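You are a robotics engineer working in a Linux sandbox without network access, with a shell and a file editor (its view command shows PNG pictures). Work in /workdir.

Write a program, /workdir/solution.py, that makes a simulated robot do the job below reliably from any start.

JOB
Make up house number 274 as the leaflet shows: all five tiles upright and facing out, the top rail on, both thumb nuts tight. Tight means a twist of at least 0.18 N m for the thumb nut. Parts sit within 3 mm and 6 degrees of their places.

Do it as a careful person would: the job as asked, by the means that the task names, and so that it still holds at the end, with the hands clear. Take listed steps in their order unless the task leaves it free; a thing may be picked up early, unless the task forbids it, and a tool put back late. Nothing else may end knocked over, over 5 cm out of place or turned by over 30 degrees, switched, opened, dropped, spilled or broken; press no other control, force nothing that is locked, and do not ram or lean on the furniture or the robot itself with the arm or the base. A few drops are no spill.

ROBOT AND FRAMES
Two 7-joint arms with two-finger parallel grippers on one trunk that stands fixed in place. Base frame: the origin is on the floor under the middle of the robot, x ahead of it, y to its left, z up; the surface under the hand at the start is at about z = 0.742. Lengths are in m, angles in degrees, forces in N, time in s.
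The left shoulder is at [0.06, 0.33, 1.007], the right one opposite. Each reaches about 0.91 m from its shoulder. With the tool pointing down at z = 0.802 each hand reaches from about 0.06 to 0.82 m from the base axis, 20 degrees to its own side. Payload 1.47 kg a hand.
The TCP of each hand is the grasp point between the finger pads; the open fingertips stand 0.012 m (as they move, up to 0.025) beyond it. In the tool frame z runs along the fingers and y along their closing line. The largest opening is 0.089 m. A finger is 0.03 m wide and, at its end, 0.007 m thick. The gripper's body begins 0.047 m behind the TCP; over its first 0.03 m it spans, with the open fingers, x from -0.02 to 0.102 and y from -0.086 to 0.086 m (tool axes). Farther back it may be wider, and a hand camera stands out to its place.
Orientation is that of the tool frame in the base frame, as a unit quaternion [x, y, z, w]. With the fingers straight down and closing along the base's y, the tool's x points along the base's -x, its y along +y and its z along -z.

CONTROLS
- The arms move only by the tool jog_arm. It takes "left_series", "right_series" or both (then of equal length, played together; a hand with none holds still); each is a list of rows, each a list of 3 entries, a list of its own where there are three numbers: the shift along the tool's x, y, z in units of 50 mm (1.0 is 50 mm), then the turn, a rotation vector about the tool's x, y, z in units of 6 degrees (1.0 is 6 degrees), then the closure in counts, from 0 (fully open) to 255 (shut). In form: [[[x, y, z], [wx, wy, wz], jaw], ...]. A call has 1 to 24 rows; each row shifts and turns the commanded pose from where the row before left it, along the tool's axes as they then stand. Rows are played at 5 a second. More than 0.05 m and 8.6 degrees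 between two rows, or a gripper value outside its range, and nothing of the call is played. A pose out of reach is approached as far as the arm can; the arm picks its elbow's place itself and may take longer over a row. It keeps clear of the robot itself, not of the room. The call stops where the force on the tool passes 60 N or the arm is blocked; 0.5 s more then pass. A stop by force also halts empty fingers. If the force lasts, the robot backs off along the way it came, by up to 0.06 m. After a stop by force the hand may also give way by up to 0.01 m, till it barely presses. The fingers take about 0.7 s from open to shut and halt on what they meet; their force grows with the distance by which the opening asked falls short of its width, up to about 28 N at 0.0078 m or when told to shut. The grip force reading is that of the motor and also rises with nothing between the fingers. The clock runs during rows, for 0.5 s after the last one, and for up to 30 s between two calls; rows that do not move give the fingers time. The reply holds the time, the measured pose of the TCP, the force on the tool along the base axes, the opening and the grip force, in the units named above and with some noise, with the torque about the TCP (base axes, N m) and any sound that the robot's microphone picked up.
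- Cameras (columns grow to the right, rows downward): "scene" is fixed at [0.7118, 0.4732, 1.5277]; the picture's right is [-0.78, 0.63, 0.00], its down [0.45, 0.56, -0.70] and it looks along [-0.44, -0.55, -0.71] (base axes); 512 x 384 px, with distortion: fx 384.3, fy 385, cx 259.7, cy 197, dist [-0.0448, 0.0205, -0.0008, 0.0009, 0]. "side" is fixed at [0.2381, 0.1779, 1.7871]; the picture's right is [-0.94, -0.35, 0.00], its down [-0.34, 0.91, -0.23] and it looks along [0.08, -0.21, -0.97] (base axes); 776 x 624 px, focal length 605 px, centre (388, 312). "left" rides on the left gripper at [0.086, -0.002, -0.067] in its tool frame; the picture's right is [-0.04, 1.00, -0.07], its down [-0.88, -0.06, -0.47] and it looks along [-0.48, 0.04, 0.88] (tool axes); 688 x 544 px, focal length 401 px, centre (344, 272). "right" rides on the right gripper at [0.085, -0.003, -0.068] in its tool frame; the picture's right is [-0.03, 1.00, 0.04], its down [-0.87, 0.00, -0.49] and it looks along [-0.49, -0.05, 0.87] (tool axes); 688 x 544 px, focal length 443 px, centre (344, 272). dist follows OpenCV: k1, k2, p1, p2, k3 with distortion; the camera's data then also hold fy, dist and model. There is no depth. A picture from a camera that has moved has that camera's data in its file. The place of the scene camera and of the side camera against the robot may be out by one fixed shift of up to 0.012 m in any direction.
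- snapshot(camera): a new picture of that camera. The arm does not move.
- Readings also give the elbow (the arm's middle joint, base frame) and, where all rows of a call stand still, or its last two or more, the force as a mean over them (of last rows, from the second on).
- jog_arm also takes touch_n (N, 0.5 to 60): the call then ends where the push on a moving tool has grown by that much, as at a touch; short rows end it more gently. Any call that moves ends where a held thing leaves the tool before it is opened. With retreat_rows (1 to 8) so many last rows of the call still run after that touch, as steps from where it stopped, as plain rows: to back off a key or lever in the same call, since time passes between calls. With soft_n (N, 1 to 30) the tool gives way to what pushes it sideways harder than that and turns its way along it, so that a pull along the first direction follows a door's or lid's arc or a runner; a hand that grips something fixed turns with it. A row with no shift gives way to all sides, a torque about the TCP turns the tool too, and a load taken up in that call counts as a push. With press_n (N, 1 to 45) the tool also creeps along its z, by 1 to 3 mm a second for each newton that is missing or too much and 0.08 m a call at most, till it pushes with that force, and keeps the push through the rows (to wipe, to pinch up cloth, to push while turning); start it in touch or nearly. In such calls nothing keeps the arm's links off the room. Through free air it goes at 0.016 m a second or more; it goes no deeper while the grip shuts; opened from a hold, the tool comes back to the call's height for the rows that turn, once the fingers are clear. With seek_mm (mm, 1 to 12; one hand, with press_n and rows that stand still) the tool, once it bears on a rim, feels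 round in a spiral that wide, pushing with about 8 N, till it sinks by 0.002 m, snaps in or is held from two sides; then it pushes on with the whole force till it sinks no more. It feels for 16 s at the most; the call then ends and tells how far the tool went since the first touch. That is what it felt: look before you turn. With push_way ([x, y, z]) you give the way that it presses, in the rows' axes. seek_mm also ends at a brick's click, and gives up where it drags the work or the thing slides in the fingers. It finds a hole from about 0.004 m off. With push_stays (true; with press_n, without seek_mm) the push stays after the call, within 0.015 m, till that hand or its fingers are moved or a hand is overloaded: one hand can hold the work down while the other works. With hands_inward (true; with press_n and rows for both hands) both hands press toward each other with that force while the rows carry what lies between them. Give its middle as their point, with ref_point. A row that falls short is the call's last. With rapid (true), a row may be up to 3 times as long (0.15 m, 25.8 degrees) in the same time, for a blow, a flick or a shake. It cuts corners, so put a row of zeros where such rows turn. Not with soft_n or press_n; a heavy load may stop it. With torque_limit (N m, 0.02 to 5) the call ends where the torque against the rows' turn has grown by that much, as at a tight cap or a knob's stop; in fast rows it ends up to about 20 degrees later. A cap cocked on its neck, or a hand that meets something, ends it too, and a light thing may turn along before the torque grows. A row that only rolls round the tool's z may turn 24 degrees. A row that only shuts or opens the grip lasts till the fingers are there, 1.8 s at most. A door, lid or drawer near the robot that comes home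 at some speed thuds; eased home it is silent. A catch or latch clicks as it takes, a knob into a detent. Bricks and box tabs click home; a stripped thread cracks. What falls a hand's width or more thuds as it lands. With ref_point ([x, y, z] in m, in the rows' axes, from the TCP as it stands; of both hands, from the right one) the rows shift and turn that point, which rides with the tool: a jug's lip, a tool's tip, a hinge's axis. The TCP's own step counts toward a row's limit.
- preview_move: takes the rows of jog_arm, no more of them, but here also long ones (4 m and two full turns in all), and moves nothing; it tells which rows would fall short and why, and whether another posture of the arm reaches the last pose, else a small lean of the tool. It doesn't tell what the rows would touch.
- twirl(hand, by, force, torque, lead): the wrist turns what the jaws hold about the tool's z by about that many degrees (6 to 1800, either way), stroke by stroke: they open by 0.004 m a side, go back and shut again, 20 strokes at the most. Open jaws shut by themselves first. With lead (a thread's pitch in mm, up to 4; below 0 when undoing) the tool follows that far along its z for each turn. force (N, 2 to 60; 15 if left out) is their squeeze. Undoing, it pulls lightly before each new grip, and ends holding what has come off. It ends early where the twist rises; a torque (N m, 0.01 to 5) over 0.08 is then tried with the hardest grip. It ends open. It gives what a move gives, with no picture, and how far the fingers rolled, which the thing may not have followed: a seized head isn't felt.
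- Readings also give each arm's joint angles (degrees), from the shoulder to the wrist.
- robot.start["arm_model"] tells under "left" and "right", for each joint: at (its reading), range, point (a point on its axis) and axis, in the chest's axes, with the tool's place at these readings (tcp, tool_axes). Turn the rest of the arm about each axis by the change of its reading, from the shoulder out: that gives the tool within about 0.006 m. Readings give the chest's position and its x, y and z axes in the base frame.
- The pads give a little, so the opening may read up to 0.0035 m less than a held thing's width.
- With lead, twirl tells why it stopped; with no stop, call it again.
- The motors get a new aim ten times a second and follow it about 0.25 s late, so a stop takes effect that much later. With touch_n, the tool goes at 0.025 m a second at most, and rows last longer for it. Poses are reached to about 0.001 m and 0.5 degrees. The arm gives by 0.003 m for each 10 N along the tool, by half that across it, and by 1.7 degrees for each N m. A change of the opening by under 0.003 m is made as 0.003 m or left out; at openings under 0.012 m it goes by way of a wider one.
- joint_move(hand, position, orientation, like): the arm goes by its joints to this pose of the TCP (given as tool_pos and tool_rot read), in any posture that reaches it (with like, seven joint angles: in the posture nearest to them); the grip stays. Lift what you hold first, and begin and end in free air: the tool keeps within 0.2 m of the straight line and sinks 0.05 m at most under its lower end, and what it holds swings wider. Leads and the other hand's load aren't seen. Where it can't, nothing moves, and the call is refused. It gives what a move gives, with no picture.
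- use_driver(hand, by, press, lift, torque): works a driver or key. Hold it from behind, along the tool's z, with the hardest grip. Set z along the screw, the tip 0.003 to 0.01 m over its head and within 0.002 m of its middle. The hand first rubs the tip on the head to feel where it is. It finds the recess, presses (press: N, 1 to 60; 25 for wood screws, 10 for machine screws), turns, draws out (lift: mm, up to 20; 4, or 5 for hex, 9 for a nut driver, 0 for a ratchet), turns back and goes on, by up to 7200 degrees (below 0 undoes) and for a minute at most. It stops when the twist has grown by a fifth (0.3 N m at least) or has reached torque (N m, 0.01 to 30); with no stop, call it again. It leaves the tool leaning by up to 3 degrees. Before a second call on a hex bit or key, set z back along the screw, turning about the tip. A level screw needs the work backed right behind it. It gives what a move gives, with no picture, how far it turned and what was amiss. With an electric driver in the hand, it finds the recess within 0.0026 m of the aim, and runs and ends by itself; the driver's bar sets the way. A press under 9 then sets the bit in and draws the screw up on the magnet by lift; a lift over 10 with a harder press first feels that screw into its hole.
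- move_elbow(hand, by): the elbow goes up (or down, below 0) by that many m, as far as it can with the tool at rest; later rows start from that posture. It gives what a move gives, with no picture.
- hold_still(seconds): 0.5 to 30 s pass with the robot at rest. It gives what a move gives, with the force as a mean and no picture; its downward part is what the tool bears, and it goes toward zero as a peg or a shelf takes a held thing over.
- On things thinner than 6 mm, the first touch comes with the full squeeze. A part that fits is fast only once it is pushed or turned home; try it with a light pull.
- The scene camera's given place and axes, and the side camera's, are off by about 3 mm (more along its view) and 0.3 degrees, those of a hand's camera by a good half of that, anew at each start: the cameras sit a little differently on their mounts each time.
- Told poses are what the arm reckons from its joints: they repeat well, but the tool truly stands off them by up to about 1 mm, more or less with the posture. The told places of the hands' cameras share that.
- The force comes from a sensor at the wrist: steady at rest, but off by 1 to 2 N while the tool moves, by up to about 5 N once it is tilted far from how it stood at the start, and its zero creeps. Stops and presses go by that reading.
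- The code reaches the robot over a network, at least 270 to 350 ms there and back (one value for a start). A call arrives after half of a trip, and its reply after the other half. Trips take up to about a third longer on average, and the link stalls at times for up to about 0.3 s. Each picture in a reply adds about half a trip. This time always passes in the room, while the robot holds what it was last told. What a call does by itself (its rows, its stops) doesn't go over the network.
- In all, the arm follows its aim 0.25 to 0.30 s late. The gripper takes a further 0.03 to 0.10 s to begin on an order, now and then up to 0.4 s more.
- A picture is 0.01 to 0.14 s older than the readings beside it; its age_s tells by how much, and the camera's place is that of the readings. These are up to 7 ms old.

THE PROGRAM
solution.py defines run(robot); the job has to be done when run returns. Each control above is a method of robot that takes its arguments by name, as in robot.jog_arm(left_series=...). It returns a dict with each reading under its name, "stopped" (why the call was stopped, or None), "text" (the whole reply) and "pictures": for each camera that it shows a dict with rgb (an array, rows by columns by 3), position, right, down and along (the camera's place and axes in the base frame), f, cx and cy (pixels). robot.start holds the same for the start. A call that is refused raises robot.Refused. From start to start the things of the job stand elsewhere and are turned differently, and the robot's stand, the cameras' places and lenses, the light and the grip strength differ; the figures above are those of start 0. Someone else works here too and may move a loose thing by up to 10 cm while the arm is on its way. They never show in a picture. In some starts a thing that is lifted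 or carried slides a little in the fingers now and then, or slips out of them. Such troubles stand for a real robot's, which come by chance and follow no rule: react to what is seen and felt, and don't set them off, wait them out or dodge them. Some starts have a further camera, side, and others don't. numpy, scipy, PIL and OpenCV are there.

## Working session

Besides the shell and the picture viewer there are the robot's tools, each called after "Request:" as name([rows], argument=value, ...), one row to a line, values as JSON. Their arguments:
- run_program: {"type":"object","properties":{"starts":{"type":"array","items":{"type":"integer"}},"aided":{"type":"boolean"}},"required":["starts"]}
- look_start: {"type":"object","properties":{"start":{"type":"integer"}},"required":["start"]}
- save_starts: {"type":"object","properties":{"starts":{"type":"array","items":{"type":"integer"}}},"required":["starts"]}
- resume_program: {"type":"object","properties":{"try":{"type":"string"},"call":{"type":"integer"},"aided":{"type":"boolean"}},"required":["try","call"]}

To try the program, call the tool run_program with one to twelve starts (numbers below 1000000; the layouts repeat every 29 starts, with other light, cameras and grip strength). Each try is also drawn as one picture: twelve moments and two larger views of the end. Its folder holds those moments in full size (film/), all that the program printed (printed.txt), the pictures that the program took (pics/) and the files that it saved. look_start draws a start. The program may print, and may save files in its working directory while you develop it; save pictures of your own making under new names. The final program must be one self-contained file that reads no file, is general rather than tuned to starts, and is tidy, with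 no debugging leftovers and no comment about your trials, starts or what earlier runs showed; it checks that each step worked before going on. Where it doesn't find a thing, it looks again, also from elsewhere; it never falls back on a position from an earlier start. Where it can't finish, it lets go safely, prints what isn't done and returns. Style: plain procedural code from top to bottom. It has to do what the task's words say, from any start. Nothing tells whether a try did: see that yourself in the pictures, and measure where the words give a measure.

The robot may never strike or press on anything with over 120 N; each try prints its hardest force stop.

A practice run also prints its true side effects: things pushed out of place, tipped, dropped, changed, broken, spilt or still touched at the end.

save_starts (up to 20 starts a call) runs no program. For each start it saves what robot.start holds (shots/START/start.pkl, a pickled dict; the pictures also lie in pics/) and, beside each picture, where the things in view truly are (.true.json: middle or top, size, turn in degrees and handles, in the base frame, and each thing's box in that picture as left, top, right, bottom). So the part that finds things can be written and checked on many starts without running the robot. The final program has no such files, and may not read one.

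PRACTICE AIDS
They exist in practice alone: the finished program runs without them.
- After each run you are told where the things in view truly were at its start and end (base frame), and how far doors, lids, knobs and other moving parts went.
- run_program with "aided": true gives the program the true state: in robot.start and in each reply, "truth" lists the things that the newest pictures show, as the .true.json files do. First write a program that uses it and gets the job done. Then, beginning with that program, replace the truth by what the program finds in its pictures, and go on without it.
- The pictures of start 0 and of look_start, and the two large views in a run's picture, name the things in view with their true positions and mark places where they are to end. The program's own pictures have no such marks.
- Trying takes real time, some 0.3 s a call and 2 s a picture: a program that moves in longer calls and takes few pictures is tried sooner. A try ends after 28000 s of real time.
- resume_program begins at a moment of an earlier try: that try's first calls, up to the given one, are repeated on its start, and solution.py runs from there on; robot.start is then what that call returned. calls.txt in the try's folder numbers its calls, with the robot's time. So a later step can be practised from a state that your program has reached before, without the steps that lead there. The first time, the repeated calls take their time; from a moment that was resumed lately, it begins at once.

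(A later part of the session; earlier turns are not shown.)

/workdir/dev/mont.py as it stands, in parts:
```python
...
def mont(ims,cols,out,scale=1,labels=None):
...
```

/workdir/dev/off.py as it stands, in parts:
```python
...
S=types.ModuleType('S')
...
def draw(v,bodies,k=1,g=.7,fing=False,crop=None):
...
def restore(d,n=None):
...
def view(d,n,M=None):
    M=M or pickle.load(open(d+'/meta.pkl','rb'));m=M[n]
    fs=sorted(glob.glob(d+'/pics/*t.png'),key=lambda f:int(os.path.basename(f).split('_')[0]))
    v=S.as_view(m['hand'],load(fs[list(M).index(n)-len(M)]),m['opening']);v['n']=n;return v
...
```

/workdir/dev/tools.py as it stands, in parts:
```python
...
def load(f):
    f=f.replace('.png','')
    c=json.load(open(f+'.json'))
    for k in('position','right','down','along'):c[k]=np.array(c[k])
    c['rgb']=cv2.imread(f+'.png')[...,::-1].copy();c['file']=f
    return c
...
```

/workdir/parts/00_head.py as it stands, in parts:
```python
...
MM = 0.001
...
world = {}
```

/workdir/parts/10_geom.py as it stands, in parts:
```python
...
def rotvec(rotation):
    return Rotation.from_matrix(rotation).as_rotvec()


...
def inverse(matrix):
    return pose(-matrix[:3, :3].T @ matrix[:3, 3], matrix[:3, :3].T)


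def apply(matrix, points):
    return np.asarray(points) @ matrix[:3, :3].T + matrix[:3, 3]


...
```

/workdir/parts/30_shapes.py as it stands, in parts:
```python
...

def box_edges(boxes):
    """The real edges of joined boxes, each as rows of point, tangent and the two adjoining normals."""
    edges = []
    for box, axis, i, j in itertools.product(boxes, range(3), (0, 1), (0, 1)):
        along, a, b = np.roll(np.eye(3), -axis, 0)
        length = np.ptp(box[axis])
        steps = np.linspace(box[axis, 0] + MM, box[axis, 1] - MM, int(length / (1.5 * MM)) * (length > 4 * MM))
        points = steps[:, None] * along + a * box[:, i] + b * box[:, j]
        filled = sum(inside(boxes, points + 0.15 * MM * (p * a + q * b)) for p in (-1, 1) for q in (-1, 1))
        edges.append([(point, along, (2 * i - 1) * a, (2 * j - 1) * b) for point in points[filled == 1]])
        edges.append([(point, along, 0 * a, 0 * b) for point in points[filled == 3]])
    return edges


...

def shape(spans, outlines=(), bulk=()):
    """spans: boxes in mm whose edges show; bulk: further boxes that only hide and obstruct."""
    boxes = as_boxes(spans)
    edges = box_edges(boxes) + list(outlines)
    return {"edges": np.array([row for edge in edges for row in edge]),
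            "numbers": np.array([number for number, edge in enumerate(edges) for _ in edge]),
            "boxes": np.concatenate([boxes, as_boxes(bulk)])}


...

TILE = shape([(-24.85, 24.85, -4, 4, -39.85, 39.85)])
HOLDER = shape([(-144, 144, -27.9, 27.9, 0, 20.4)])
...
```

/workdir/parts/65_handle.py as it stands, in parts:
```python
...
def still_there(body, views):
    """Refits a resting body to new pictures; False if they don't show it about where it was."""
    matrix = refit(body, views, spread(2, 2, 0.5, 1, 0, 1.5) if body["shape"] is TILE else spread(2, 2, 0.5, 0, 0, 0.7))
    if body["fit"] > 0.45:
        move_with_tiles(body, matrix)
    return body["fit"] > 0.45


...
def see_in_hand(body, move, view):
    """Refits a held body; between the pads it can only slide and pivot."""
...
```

View /workdir/pics/m.png

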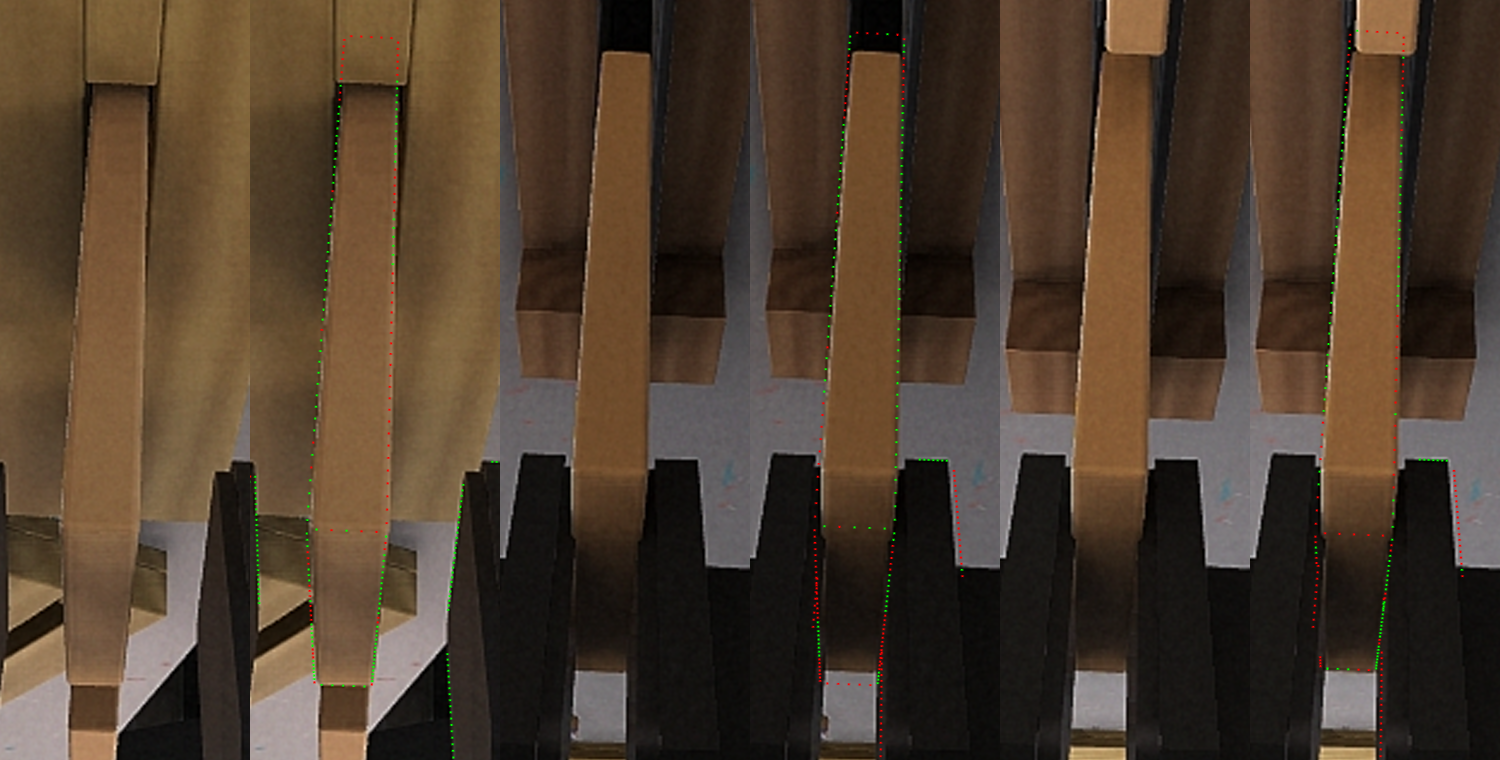

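```bash
cd /workdir && python3 - <<'E'
p='/workdir/parts/30_shapes.py';s=open(p).read()
s=s.replace("def box_edges(boxes):","def box_edges(boxes, count):").replace("int(length / (1.5 * MM)) * (length > 4 * MM))","count or int(length / (1.5 * MM)) * (length > 4 * MM))")
s=s.replace('''def shape(spans, outlines=(), bulk=()):
    """spans: boxes in mm whose edges show; bulk: further boxes that only hide and obstruct."""''','''def shape(spans, outlines=(), bulk=(), count=0):
    """spans: boxes in mm whose edges show, by count points each if given; bulk: boxes that only hide and obstruct."""''').replace("box_edges(boxes) + list","box_edges(boxes, count) + list")
s=s.replace("-39.85, 39.85)])","-39.85, 39.85)], count=24)")
open(p,'w').write(s)
E
cat > dev/t9.py <<'E'
from off import *
np.set_printoptions(precision=1)
ims=[];lab=[]
for d in [x for a in sys.argv[1:] for x in sorted(glob.glob('runs/'+a+'*'))]:
  M=pickle.load(open(d+'/meta.pkl','rb'));ks=list(M);print('\n'+d,end='')
  for i,n in enumerate(ks):
    m=M[n];h=m['hand'];k=m['held'][h]
    if k is None or i==0:continue
    first=M[ks[i-1]]['held'][h] is None
    if first:
        v=restore(d,ks[i-3]);b=S.world['things'][k];f=[]
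        for j in (3,2,1):
            v=view(d,ks[i-j]);S.still_there(b,[v]);f+=[b['fit']]
        p=b['pose'];v=restore(d,n);hold0=hold=S.inverse(S.world['things'][k]['pose'])@v['tool']
        print('\n',n,m['things'][k]['shape'],'w%d lean%d'%(m['opening']*1000,np.degrees(np.arcsin(hold[2,0]))),'%.2f %.2f %.2f'%tuple(f),end=':')
    v=restore(d,n);b=S.world['things'][k];b['pose']=v['tool']@S.inverse(hold)
    if m['things'][k]['shape']=='NUT' and (first or M[ks[i-2]]['held'][h] is None):continue
    S.see_in_hand(b,dict(hold=hold0,width=m['opening'],hand=h),v);hold=S.inverse(b['pose'])@v['tool']
    piv=S.apply(hold0,[0,0,.017]);r=hold0@S.inverse(hold)
    print('  (%.1f %.1f %.1f|%.1f %.1f) %.2f'%(*(S.apply(r,piv)-piv)*1000,*np.degrees(S.rotvec(r[:3,:3]))[:2],b['fit']),end='')
    if first and m['opening']<.012:ims.append(draw(v,[b],1.2,1)[130:590,355:465]);lab.append(n)
print()
if ims:mont(ims,14,'pics/m.png',1,lab)
E
python3 dev/t9.py 012 021
```

```text
runs/012_start37
 44 TILE w8 lean0 0.81 0.70 0.65:  (-1.2 0.1 0.4|-0.2 0.2) 0.67  (-2.0 0.2 0.1|-0.2 -0.5) 0.70
 65 TILE w8 lean0 0.82 0.67 0.59:  (-1.4 -0.1 -0.4|-0.1 -0.7) 0.68  (-0.7 -0.1 0.1|-0.1 -1.0) 0.67  (-0.4 -0.1 0.3|-0.1 -1.2) 0.69  (-0.3 -0.2 0.5|-0.1 -1.3) 0.70
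 100 TILE w8 lean0 0.81 0.67 0.76:  (-1.4 0.0 0.1|-0.1 -0.7) 0.72  (-1.7 0.1 -0.2|-0.2 -0.8) 0.72
 122 TILE w8 lean0 0.81 0.68 0.65:  (1.1 -0.6 -0.4|-0.1 0.6) 0.68  (0.8 -0.7 -0.1|-0.1 0.8) 0.69
 143 TILE w8 lean0 0.77 0.67 0.64:  (-0.1 -0.5 -0.1|-0.1 -0.2) 0.69  (-0.9 -0.6 0.6|-0.1 0.3) 0.69
 163 RAIL w20 lean0 0.84 0.85 0.82:  (0.0 0.5 -1.9|0.0 -0.5) 0.81  (0.0 0.5 -2.0|0.0 -0.5) 0.82  (0.0 0.5 -2.0|0.0 -0.8) 0.80  (0.0 0.6 -2.0|0.0 -2.8) 0.69
runs/021_start58
 51 TILE w8 lean0 0.77 0.67 0.73:  (-0.4 0.0 -0.1|-0.0 -0.7) 0.83  (-0.4 0.1 -0.1|-0.0 -0.7) 0.82
 76 TILE w8 lean0 0.79 0.78 0.74:  (0.0 -0.4 -0.2|-0.3 -0.3) 0.71  (-0.0 -0.5 -0.1|-0.3 -0.3) 0.75
 100 TILE w8 lean0 0.84 0.79 0.76:  (-1.3 -0.0 -0.2|-0.1 -0.7) 0.81  (-1.4 -0.0 -0.2|-0.1 -0.7) 0.83
 125 TILE w8 lean-19 0.73 0.66 0.67:  (-1.4 0.2 0.3|0.1 -0.3) 0.64  (-1.5 0.3 0.2|0.1 -0.4) 0.65  (-1.5 0.3 0.2|0.1 -0.4) 0.72
 151 TILE w8 lean-19 0.81 0.73 0.72:  (-0.3 0.2 0.8|-0.2 -0.2) 0.74  (-2.1 0.2 2.3|-0.2 -1.1) 0.74  (-2.4 0.3 2.6|-0.1 -1.3) 0.70  (-2.6 0.2 2.8|-0.2 -1.4) 0.65
 184 RAIL w21 lean0 0.89 0.92 0.84:  (0.0 0.1 0.3|-0.0 -0.1) 0.86  (-0.0 0.1 0.5|-0.0 -0.1) 0.87
 205 NUT w26 lean0 0.85 0.83 0.81:  (0.4 -1.6 -0.2|-0.0 0.4) 0.79
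 277 NUT w26 lean0 0.78 0.78 0.74:  (-1.4 1.2 -0.4|0.0 0.7) 0.79
runs/021_start60
 46 TILE w7 lean19 0.73 0.71 0.67:  (-1.8 0.4 -1.9|0.0 -1.3) 0.65  (-1.9 0.6 -2.1|-0.0 -1.4) 0.64
 70 TILE w46 lean19 0.86 0.78 0.75:  (-0.1 0.2 -8.2|-0.7 0.0) 0.70  (-0.1 -0.0 -8.7|-0.8 -0.0) 0.78
 93 TILE w7 lean29 0.84 0.74 0.58:  (-1.0 0.1 -1.4|-0.0 -0.8) 0.60  (-1.4 0.2 -2.2|-0.0 -1.2) 0.65
 116 TILE w7 lean-20 0.83 0.78 0.75:  (1.1 0.1 -3.3|-0.0 -4.9) 0.77  (1.2 0.1 -3.3|-0.1 -5.0) 0.79  (0.9 0.1 -3.2|-0.1 -4.9) 0.76  (0.8 0.1 -3.2|-0.1 -5.0) 0.78  (1.4 0.1 -3.4|-0.2 -5.2) 0.78  (1.5 0.1 -3.5|-0.2 -5.2) 0.78  (1.0 0.1 -3.2|-0.2 -5.0) 0.79  (0.6 0.1 -3.1|-0.2 -4.9) 0.75
runs/021_start79
 40 TILE w8 lean-9 0.80 0.58 0.63:  (2.1 -0.1 0.3|0.1 0.4) 0.77  (2.3 -0.1 0.2|0.2 0.5) 0.77
 65 TILE w8 lean0 0.78 0.79 0.83:  (-1.2 0.2 -1.3|0.0 -0.5) 0.72  (-1.5 0.3 -1.7|0.0 -0.6) 0.73
 88 TILE w8 lean40 0.78 0.65 0.77:  (-0.1 0.1 -0.8|-0.0 -0.1) 0.59  (-0.1 0.1 -1.8|-0.0 -0.2) 0.58
runs/021_start86
 41 TILE w50 lean40 0.74 0.70 0.62:  (0.1 0.3 1.3|0.2 -0.0) 0.61  (0.5 0.2 -0.6|0.2 -0.1) 0.61
 62 TILE w8 lean29 0.81 0.75 0.64:  (-0.4 -0.2 -1.7|0.0 -0.6) 0.59  (-0.4 -0.4 -1.7|0.0 -0.7) 0.61
 85 TILE w50 lean30 0.75 0.61 0.61:  (0.6 0.1 -1.0|0.6 -0.2) 0.70  (0.8 -0.1 -1.5|0.6 -0.1) 0.74
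 108 TILE w50 lean50 0.74 0.75 0.78:  (0.2 -0.1 2.6|-0.2 -0.0) 0.69  (0.2 -0.1 3.2|-0.3 -0.0) 0.74
 134 TILE w8 lean10 0.82 0.75 0.80:  (-1.2 -0.7 -1.0|-0.1 -0.6) 0.60  (-1.4 -1.1 -1.2|-0.0 -0.6) 0.64
 155 TILE w50 lean40 0.79 0.67 0.70:  (-0.1 -1.0 -1.3|0.1 0.0) 0.66  (-0.2 -1.1 -1.9|0.2 0.0) 0.68
 180 TILE w8 lean0 0.82 0.73 0.70:  (-1.1 -0.1 -0.7|0.1 -0.7) 0.75  (-1.1 -0.1 -0.7|0.2 -0.8) 0.76
 203 TILE w50 lean39 0.78 0.66 0.68:  (-0.0 0.2 -0.5|0.1 0.0) 0.67  (-0.1 0.4 0.0|-0.0 0.0) 0.65
 226 RAIL w20 lean44 0.68 0.69 0.73:  (0.0 -0.0 1.2|-2.0 -0.4) 0.84  (-0.0 -0.1 1.9|-1.6 -0.5) 0.82
 249 NUT w25 lean39 0.81 0.79 0.73:  (1.1 -0.5 0.0|-0.0 1.0) 0.62  (1.2 -0.6 0.2|-0.1 1.8) 0.64  (0.2 -0.9 -1.0|-0.1 2.0) 0.63
```

View /workdir/pics/m.png

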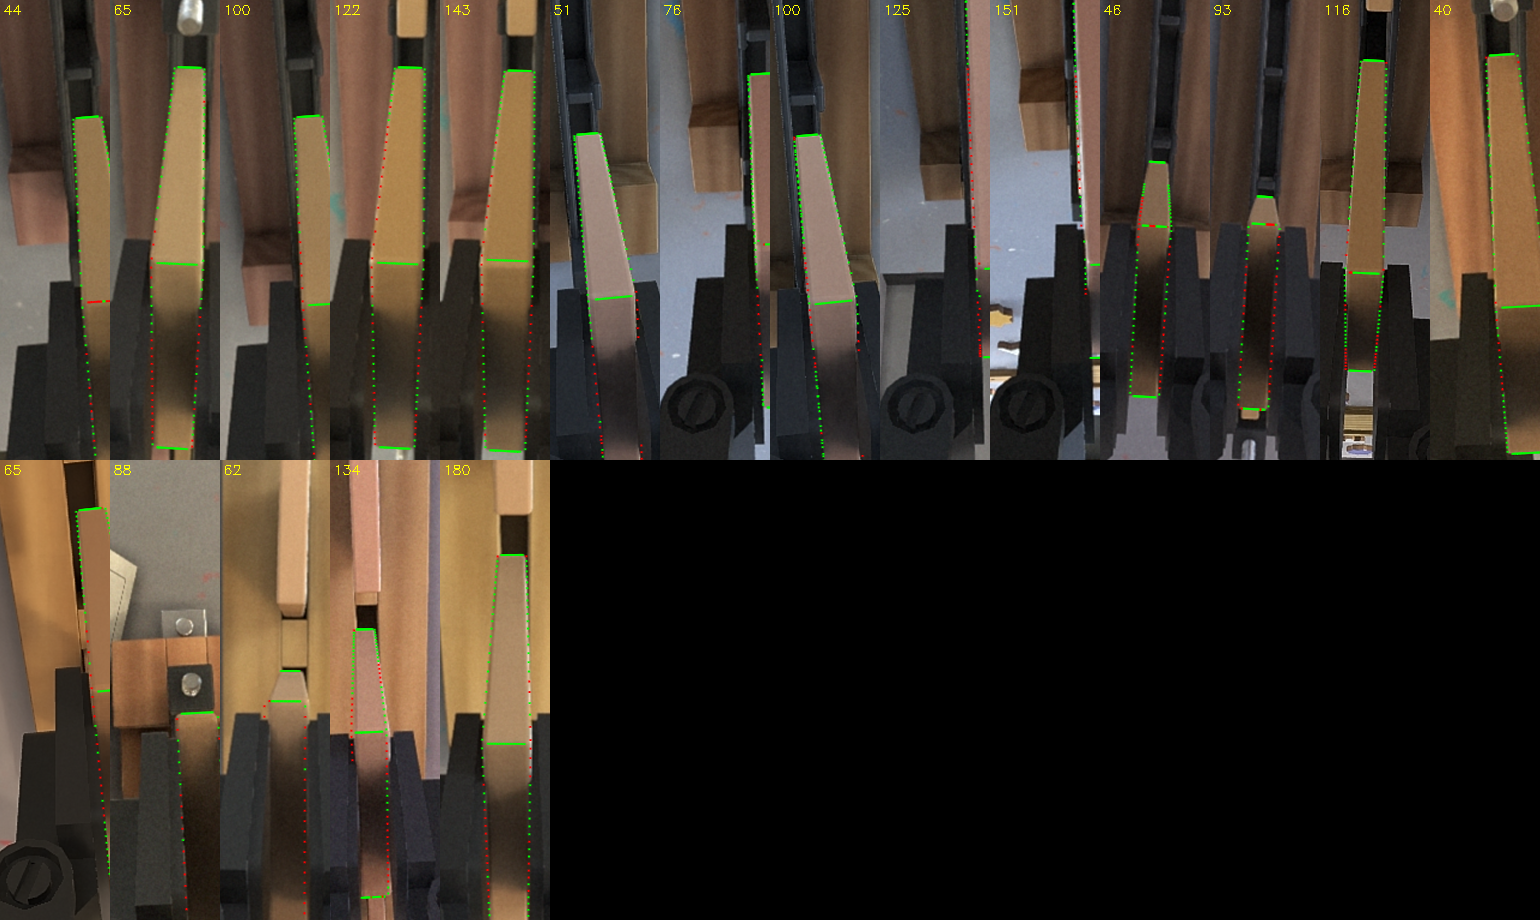

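```bash
cd /workdir && ls parts dev && wc -l parts/* && cat dev/build.sh && cat dev/x_log.py dev/x_1.py
```

```text
dev:
build.sh
crop.py
dims.json
dims.py
fitdims.py
l.sh
layouts.py
lib0.py
lib1.py
mkresume.py
mock.py
mont.py
off.py
show.py
summ.py
synth.py
t1.py
t10.py
t11.py
t2.py
t3.py
t4.py
t5.py
t6.py
t7.py
t8.py
t9.py
tools.py
x_1.py
x_2.py
x_log.py
x_q.py
x_read.py
x_state.py
x_survey.py

parts:
00_head.py
10_geom.py
20_arm.py
30_shapes.py
40_vision.py
45_move.py
50_find.py
55_survey.py
57_read.py
60_plan.py
65_handle.py
70_job.py
   25 parts/00_head.py
   68 parts/10_geom.py
  174 parts/20_arm.py
   89 parts/30_shapes.py
  270 parts/40_vision.py
  105 parts/45_move.py
  142 parts/50_find.py
   38 parts/55_survey.py
   74 parts/57_read.py
  102 parts/60_plan.py
  199 parts/65_handle.py
   85 parts/70_job.py
 1371 total
#!/bin/bash
cd /workdir; cat parts/*.py $@ > solution.py
import time as _time
_logf = open("log.txt", "w")
_depth = [0]
_t0 = _time.time()
_n = [0]
_beat = [_time.process_time()]
_LIMIT = [1500]
def _watch():
    import os, sys, faulthandler
    for _ in range(100000):
        _ev.wait(2)
        if _time.process_time() - _beat[0] > 240 or _time.time() - _t0 > _LIMIT[0]:
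            _logf.write("WATCHDOG\n"); _logf.flush(); faulthandler.dump_traceback(_logf); os._exit(3)
import threading as _th
_ev = _th.Event()
_th.Thread(target=_watch, daemon=True).start()
def _fmt(v):
    if isinstance(v, np.ndarray):
        if v.shape == (4, 4):
            R = v[:3, :3]
            up = R[:, 2] * (1 if R[2, 2] > 0 else -1)
            return "<%.1f %.1f %.1f y%.1f t%.1f@%d>" % (*(v[:3, 3] * 1000), heading(R[:, 0]), angle_between(up, Z), heading(R[:, 2]))
        return str(np.round(v, 4).tolist()) if v.size < 8 else "arr"
        if "shape" in v:
            n = [k for k in ("TILE", "HOLDER", "FRAME", "RAIL", "NUT", "EASEL") if globals()[k] is v["shape"]]
            return "%s%s%s%s" % (n[0] if n else "?", v.get("face", ""), _fmt(v["pose"]), " fit%.2f" % v["fit"] if "fit" in v else "")
        if "rgb" in v: return "view%s" % v.get("n", "")
        return "{" + " ".join("%s=%s" % (k, _fmt(x)) for k, x in v.items()) + "}"
    if isinstance(v, (list, tuple)): return "[" + ", ".join(_fmt(x) for x in v[:6]) + ("..%d" % len(v) if len(v) > 6 else "") + "]"
    if isinstance(v, float): return "%.4g" % v
    if callable(v): return v.__name__
    return str(v)
def log(*a):
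    _logf.write("%s%s\n" % (" " * _depth[0], " ".join(_fmt(x) for x in a))); _logf.flush()
def _wrap(name):
    f = globals()[name]
    def g(*a, **k):
        log(">" + name, *a, *([k] if k else []), "  [t%.0f r%.0f]" % (rig["readings"]["time_s"], _time.time() - _t0)); _depth[0] += 1
        try: r = f(*a, **k)
        finally: _depth[0] -= 1
        log("<" + name, r, *[x for x in a if isinstance(x, dict) and "shape" in x])
        return r
    globals()[name] = g
_call = call
def call(control, **k):
    _beat[0] = _time.process_time()
    try: r = _call(control, **k)
    except Exception as e:
        _n[0] += 1; log("#%d" % _n[0], control, "REFUSED", str(e)[:200]); raise
    _n[0] += 1
    h = k.get("hand") or k.get("camera") or ("left" if "left_series" in k else "right")
    o = {a: (len(b) if "series" in a else b) for a, b in k.items()}
    if "left_tool_pos" in r:
        extra = [l for l in r["text"].split("\n") if not l.startswith(("left_", "right_", "time_s", "chest", "left joints allow", "right joints allow"))]
        log("#%d" % _n[0], control, o, tool(h), "w%.1f" % (width(h) * 1000), "F", np.round(reading(h, "contact_force"), 1), "T", np.round(reading(h, "ft_torque"), 2), "q", np.round(reading(h, "joint angles")).astype(int), "|".join(extra)[:400])
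    else: log("#%d" % _n[0], control, o, r["text"][:300] if control != "snapshot" else "")
    return r
_photo = photo
_meta = {}
def photo(hand):
    import pickle, copy
    v = _photo(hand); v["n"] = _n[0]
    names = {id(globals()[k]): k for k in ("TILE", "HOLDER", "FRAME", "RAIL", "NUT", "EASEL")}
    idx = {id(b): i for i, b in enumerate(world["things"])}
    _meta[_n[0]] = dict(hand=hand, opening=v["opening"], scale=world["scale"], table=world["table"], trims={h: rig[h]["trim"] for h in HANDS}, mounts={h: rig[h]["mount"] for h in HANDS},
        held={h: idx.get(id(rig[h]["held"])) for h in HANDS}, asked={h: rig[h]["opening"] for h in HANDS},
        things=[{k: (names[id(x)] if k == "shape" else idx.get(id(x)) if k == "holder" else copy.deepcopy(x)) for k, x in b.items()} for b in world["things"]])
    pickle.dump(_meta, open("meta.pkl", "wb"))
    return v
for _name in "survey find_frame find_holders find_rails find_nuts find_leaflet look_at travel read_tiles plan plan_strokes take reach_for find_again set_tile set_rail set_nut set_on_table run_down fit_tile fit_rail fit_nut line_up still_there see_in_hand see_seat sink recover put_back is_home push_home check_work".split():
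    if _name in globals(): _wrap(_name)
cv2.setNumThreads(1)
_LIMIT[0] = 2400
```

```bash
cd /workdir && cat parts/00_head.py parts/10_geom.py parts/20_arm.py parts/30_shapes.py
```

```text
"""Makes up house number 274: five tiles into the frame, the top rail on, two thumb nuts tight."""
import contextlib
import itertools

import cv2
import numpy as np
from scipy.sparse.csgraph import shortest_path
from scipy.spatial import cKDTree
from scipy.spatial.transform import Rotation

NUMBER = ("sprig", "2", "7", "4", "sprig")
HANDS = ("left", "right")
X, Y, Z = np.eye(3)
DOWN = np.diag([1.0, -1.0, -1.0])
OPEN = 0.0889
MM = 0.001
TABLE = 0.742
OVERVIEW_SHIFTS = ((0, 0, 0), (-0.05, -0.09, 0.02), (-0.02, 0.09, 0))

# The link to the robot, its newest readings and what is known about its arms and cameras.
rig = {}
# What has been found on the table.
world = {}


# ---------------------------------------------------------------- geometry

def turn(vector):
    return Rotation.from_rotvec(vector).as_matrix()


def turn_about(axis, degrees):
    return turn(np.radians(degrees) * np.asarray(axis, float))


def rotvec(rotation):
    return Rotation.from_matrix(rotation).as_rotvec()


def pose(position=(0, 0, 0), rotation=np.eye(3)):
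    matrix = np.eye(4)
    matrix[:3, :3] = rotation
    matrix[:3, 3] = position
    return matrix


def inverse(matrix):
    return pose(-matrix[:3, :3].T @ matrix[:3, 3], matrix[:3, :3].T)


def apply(matrix, points):
    return np.asarray(points) @ matrix[:3, :3].T + matrix[:3, 3]


def shifted(matrix, shift):
    return pose(shift) @ matrix


def spun(matrix, point, degrees):
    """A pose turned about the upright through a point."""
    return pose(point, turn_about(Z, degrees)) @ pose(-point) @ matrix


def norm(vectors):
    return np.linalg.norm(vectors, axis=-1)


def unit(vectors):
    return vectors / np.maximum(norm(vectors), 1e-12)[..., None]


def heading(vector):
    return np.degrees(np.arctan2(vector[1], vector[0]))


def wrapped(degrees, period=360):
    return (degrees + period / 2) % period - period / 2


def angle_between(a, b):
    return np.degrees(np.arctan2(norm(np.cross(a, b)), np.dot(a, b)))


def gap(a, b):
    """Distance and angle between two poses."""
    return norm(a[:3, 3] - b[:3, 3]), np.degrees(norm(rotvec(a[:3, :3].T @ b[:3, :3])))


def pointing(yaw, lean=0.0, way=0.0):
    """Fingers down, the camera toward yaw, and the fingertips leaning toward the heading way."""
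    return turn_about(turn_about(Z, way) @ -Y, lean) @ turn_about(Z, yaw) @ DOWN


# ---------------------------------------------------------------- arms

def set_up(robot):
    start = robot.start
    rig.clear()
    rig.update(robot=robot, readings=start)
    world.clear()
    world.update(scale=1.0, table=TABLE, things=[])
    for hand in HANDS:
        model = start["arm_model"][hand]
        joints = np.array(model["point"])
        to_tool = model["tcp"] - joints[5]
        rig[hand] = {
            "shoulder": joints[1] + start["chest position"],
            "upper": norm(joints[3] - joints[1]),
            "fore": norm(joints[5] - joints[3]),
            "offset": norm(np.cross(to_tool, model["axis"][6])),
            "length": abs(to_tool @ model["axis"][6]),
            "mount": inverse(tool(hand)) @ camera_pose(start["pictures"][hand]),
            "trim": np.eye(4),
            "aim": tool(hand),
            "opening": OPEN,
            "held": None,
        }


def call(control, **arguments):
    reply = getattr(rig["robot"], control)(**arguments)
    if "left_tool_pos" in reply:
        before = {hand: tool(hand) for hand in HANDS}
        rig["readings"] = reply
        for hand in HANDS:
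            if rig[hand]["held"]:
                rig[hand]["held"]["pose"] = tool(hand) @ inverse(before[hand]) @ rig[hand]["held"]["pose"]
    return reply


def reading(hand, name):
    return np.array(rig["readings"][f"{hand}_{name}"])


def tool(hand):
    return pose(reading(hand, "tool_pos"), Rotation.from_quat(reading(hand, "tool_rot")).as_matrix())


def width(hand):
    return float(reading(hand, "grip_width"))


def other(hand):
    return HANDS[1 - HANDS.index(hand)]


def aim(hand):
    """The commanded pose: rows go on from it, and the tool stands within a millimetre of it."""
    if np.any(np.greater(gap(rig[hand]["aim"], tool(hand)), (2.5 * MM, 1.0))):
        rig[hand]["aim"] = tool(hand)
    return rig[hand]["aim"]


def series(hand, poses):
    """The rows that lead the tool through the poses."""
    closure = int(np.clip(round(255 * (1 - rig[hand]["opening"] / OPEN)), 0, 255))
    steps = [inverse(start) @ end for start, end in zip([aim(hand), *poses], poses)]
    return {f"{hand}_series": [[(step[:3, 3] / 0.05).tolist(), (np.degrees(rotvec(step[:3, :3])) / 6).tolist(), closure]
                               for step in steps]}


def follow(hand, poses, **options):
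    """Leads the tool through the poses; returns why it was stopped, or None."""
    for first in range(0, len(poses), 24):
        part = poses[first:first + 24]
        if np.any(np.divide(gap(aim(hand), part[0]), (0.0495, 8.5)) > (3 if options.get("rapid") else 1)):
            return "the arm fell short"
        stopped = call("jog_arm", **series(hand, part), **options)["stopped"]
        rig[hand]["aim"] = tool(hand) if stopped or "press_n" in options else part[-1]
        if stopped:
            return stopped
    return None


def glide(hand, target, stride=0.02, **options):
    """A short straight move."""
    start = aim(hand)
    step = inverse(start) @ target
    count = int(max(np.divide(gap(start, target), (stride, 6)))) + 1
    return follow(hand, [start @ pose(t * step[:3, 3], turn(t * rotvec(step[:3, :3])))
                         for t in np.arange(1, count + 1) / count], **options)


def lift(hand, by, stride=0.02):
    return glide(hand, shifted(aim(hand), by * Z), stride)


def settle(hand, target, spot=np.zeros(3)):
    """Goes the last millimetres to the target, so that above all the spot (tool axes) is in its place."""
    if gap(tool(hand), target)[1] > 0.4:
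        glide(hand, target, 0.008)
    shift = apply(target, spot) - apply(tool(hand), spot)
    if norm(shift * [1, 1, 0.5]) > 0.4 * MM:
        glide(hand, pose(tool(hand)[:3, 3] + shift, aim(hand)[:3, :3]), 0.008)


def press_down(hand, force, poses, **options):
    return follow(hand, poses, press_n=force, push_way=(-aim(hand)[2, :3]).tolist(), **options)


def set_jaws(hand, opening):
    rig[hand]["opening"] = min(opening, OPEN)
    follow(hand, [aim(hand)] * 2)


def tip_reach(opening):
    """How far the fingertips stand beyond the TCP; they swing on links as they close."""
    return np.sqrt(0.055 ** 2 - (0.0355 - (OPEN - opening) / 2) ** 2) - 0.030


def wrist(hand, target):
    """The wrist joint's place from the shoulder, with the tool at the target."""
    axis = target[:3, 2]
    root = target[:3, 3] - rig[hand]["length"] * axis - rig[hand]["shoulder"]
    return root - rig[hand]["offset"] * unit(root - axis * (root @ axis))


def slack(hand, target):
    """How much farther the arm could stretch."""
    return rig[hand]["upper"] + rig[hand]["fore"] - norm(wrist(hand, target))


def lean_and_yaw(hand, target, roll=0.0):
    """Splits an orientation; the yaw is counted so that the last joint stays within half a turn of roll."""
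    lean = unit(np.cross(-Z, target[:3, 2])) * np.radians(angle_between(-Z, target[:3, 2]))
    middle = heading(wrist(hand, target)) + roll
    return lean, middle + wrapped(heading(turn(-lean) @ target[:3, 0]) - middle)


def strain(hand, target):
    """How awkward a pose is for the arm: 0 at ease, infinite out of reach."""
    joint, spare = wrist(hand, target), slack(hand, target)
    apart = norm((target[:3, 3] - rig[other(hand)]["shoulder"])[:2])
    if spare < 0.008 or norm(joint[:2]) < 0.07 or norm(joint) < 0.15 or joint[0] < -0.02 or apart < 0.2:
        return np.inf
    roll = abs(lean_and_yaw(hand, target)[1] - heading(joint))
    excess = np.maximum([(0.07 - spare) / 0.03, (0.26 - norm(joint)) / 0.05, (roll - 100) / 35, (0.4 - apart) / 0.07], 0)
    return np.inf if roll > 155 else excess @ excess


def path(hand, targets, start=None):
    """Poses from the tool's present one through the targets, never across the last joint's stop."""
    roll = 0.0
    if start is None:
        start, roll = aim(hand), reading(hand, "joint angles")[6] * (1 if hand == "left" else -1)
    lean, yaw = lean_and_yaw(hand, start, roll)
    poses = []
    for target in targets:
        end_lean, end_yaw = lean_and_yaw(hand, target)
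        shift = target[:3, 3] - start[:3, 3]
        count = int(max(norm(shift) / 0.04, np.hypot(np.degrees(norm(end_lean - lean)), end_yaw - yaw) / 7)) + 1
        for t in np.r_[np.arange(0.5, count) / count, 1]:
            rotation = turn(lean + t * (end_lean - lean)) @ pointing(yaw + t * (end_yaw - yaw))
            poses.append(pose(start[:3, 3] + t * shift, rotation))
        start, lean, yaw = target, end_lean, end_yaw
    return poses


def raise_elbow(hand):
    """Brings the elbow back up if it has wandered to one side."""
    joint = wrist(hand, tool(hand))
    aside = (reading(hand, "elbow") - rig[hand]["shoulder"]) @ unit(np.cross(Z, joint))
    if abs(aside) > 0.09:
        with contextlib.suppress(rig["robot"].Refused):
            call("move_elbow", hand=hand, by=0.2)


# ---------------------------------------------------------------- shapes of the parts

def inside(boxes, points, margin=0.0):
    low, high = boxes[:, :, 0] - margin, boxes[:, :, 1] + margin
    return ((points[:, None] > low) & (points[:, None] < high)).all(2).any(1)


def box_edges(boxes, count):
    """The real edges of joined boxes, each as rows of point, tangent and the two adjoining normals."""
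    edges = []
    for box, axis, i, j in itertools.product(boxes, range(3), (0, 1), (0, 1)):
        along, a, b = np.roll(np.eye(3), -axis, 0)
        length = np.ptp(box[axis])
        steps = np.linspace(box[axis, 0] + MM, box[axis, 1] - MM, count or int(length / (1.5 * MM)) * (length > 4 * MM))
        points = steps[:, None] * along + a * box[:, i] + b * box[:, j]
        filled = sum(inside(boxes, points + 0.15 * MM * (p * a + q * b)) for p in (-1, 1) for q in (-1, 1))
        edges.append([(point, along, (2 * i - 1) * a, (2 * j - 1) * b) for point in points[filled == 1]])
        edges.append([(point, along, 0 * a, 0 * b) for point in points[filled == 3]])
    return edges


def spokes(count):
    return np.array([turn_about(Z, 360 * k / count) @ X for k in range(count)])


def ring(x, z, radius, cap, wall):
    """Four arcs round an upright axis; cap and wall are the signs of the adjoining faces' normals."""
    return [[((x * X + z * Z + radius * spoke) * MM, np.cross(Z, spoke), cap * Z, spoke if wall else cap * Z)
             for spoke in arc] for arc in np.split(spokes(4 * int(radius) + 8), 4)]


def line(start, end):
    """An edge that shows from every side."""
    return [[(point * MM, unit(np.subtract(end, start)), Z, -Z)
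             for point in np.linspace(start, end, int(norm(np.subtract(end, start))) + 4)]]


def as_boxes(spans):
    return np.sort(np.array(spans, float).reshape(-1, 3, 2)) * MM


def shape(spans, outlines=(), bulk=(), count=0):
    """spans: boxes in mm whose edges show, by count points each if given; bulk: boxes that only hide and obstruct."""
    boxes = as_boxes(spans)
    edges = box_edges(boxes, count) + list(outlines)
    return {"edges": np.array([row for edge in edges for row in edge]),
            "numbers": np.array([number for number, edge in enumerate(edges) for _ in edge]),
            "boxes": np.concatenate([boxes, as_boxes(bulk)])}


def both_ends(*spans):
    return [(side * x0, side * x1, *rest) for x0, x1, *rest in spans for side in (-1, 1)]


# Sizes are nominal, in mm; the whole kit shares one scale, which is measured. x runs along a part,
# y from its front to its back. A tile's origin is its middle, any other part's the middle of its foot.
BAYS = (-112, -56, 0, 56, 112)
SLOTS = (-108, -36, 36, 108)
STUDS = (-150, 150)
BAY_FLOOR, BAY_RIM, POST_TOP, STUD_TOP = 24, 81.5, 104, 122
RAIL_LIP, RAIL_TOP = 3, 11
SLOT_FLOOR, SLOT_RIM = 7, 21

TILE = shape([(-24.85, 24.85, -4, 4, -39.85, 39.85)], count=24)
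HOLDER = shape([(-144, 144, -27.9, 27.9, 0, 20.4)])
FRAME = shape([(-180, 180, -35, 35, 0, 11.4), *both_ends((140.4, 180, -35, 35, 11.4, 39.4)),
               (-142.3, 142.3, -8.7, 8.7, 11.4, 24.5), (-142.3, 142.3, 4.7, 7.4, 24.5, 81.3),
               (-142.3, 142.3, -7.3, -5.3, 24.5, 26.6),
               *both_ends((142.3, 157.8, -7.8, 7.8, 11.4, 103.8),
                          *[(x - 1.9, x + 1.9, -5.3, 4.7, 24.5, 81.3) for x in (28, 84, 140)],
                          *[(x - 4.9, x + 4.9, -7.3, -5.3, 26.6, 81.3) for x in (28, 84, 140)])],
              bulk=both_ends((147, 153, -3, 3, POST_TOP, STUD_TOP)))
RAIL = shape([(-160, 160, -10, 10, 3, 10.9)], ring(-150, 10.6, 3.55, 1, 0) + ring(150, 10.6, 3.55, 1, 0),
             [(-139, 139, -9.5, 9.5, 0, 3), (-48, 48, -2.5, 2.5, 11, 37)])
NUT = shape([], ring(0, 12.8, 12.7, 1, 1) + ring(0, 3.8, 12.7, -1, 1) + ring(0, 12.8, 3.1, 1, 0),
            [(-8.8, 8.8, -8.8, 8.8, 4, 12.5)])
LEAFLET_LEAN = 30
LEAFLET = shape([(-210, 210, 0, 3, 0, 297)])
EASEL = shape([], bulk=[(-230, 230, -4, 30, -10, 315)])
FINGER = shape([], line((-14.7, 0.1, -26), (-14.7, 0.1, -5)) + line((-11, 0.1, -0.86), (11, 0.1, -0.86))
               + line((16, 7, -20), (16, 7, -4)) + line((14.93, 3.2, -1), (14.93, 6.4, -1)),
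               [(-14.5, 14.5, 0.2, 6.8, -38, -1), (-9, 9, 7, 13, -38, -7), (-15, 15, 1, 20, -70, -38),
                (-9, 9, 10, 37, -70, -52), (-7, 7, 10, 51, -100, -63)])
PALM = shape([], bulk=[(-24, 32, -52, 52, -120, -46), (-46, 46, -55, 55, -300, -110),
                       (-60, -24, -20, 20, -120, -75), (68, 120, -26, 26, -105, -52), (30, 100, -22, 22, -135, -85)])
FOREARM = shape([], bulk=[(-350, 50, -65, 65, -55, 55)])
SLAB = shape([], bulk=[(-500, 1500, -1500, 1500, -100, 0)])
```

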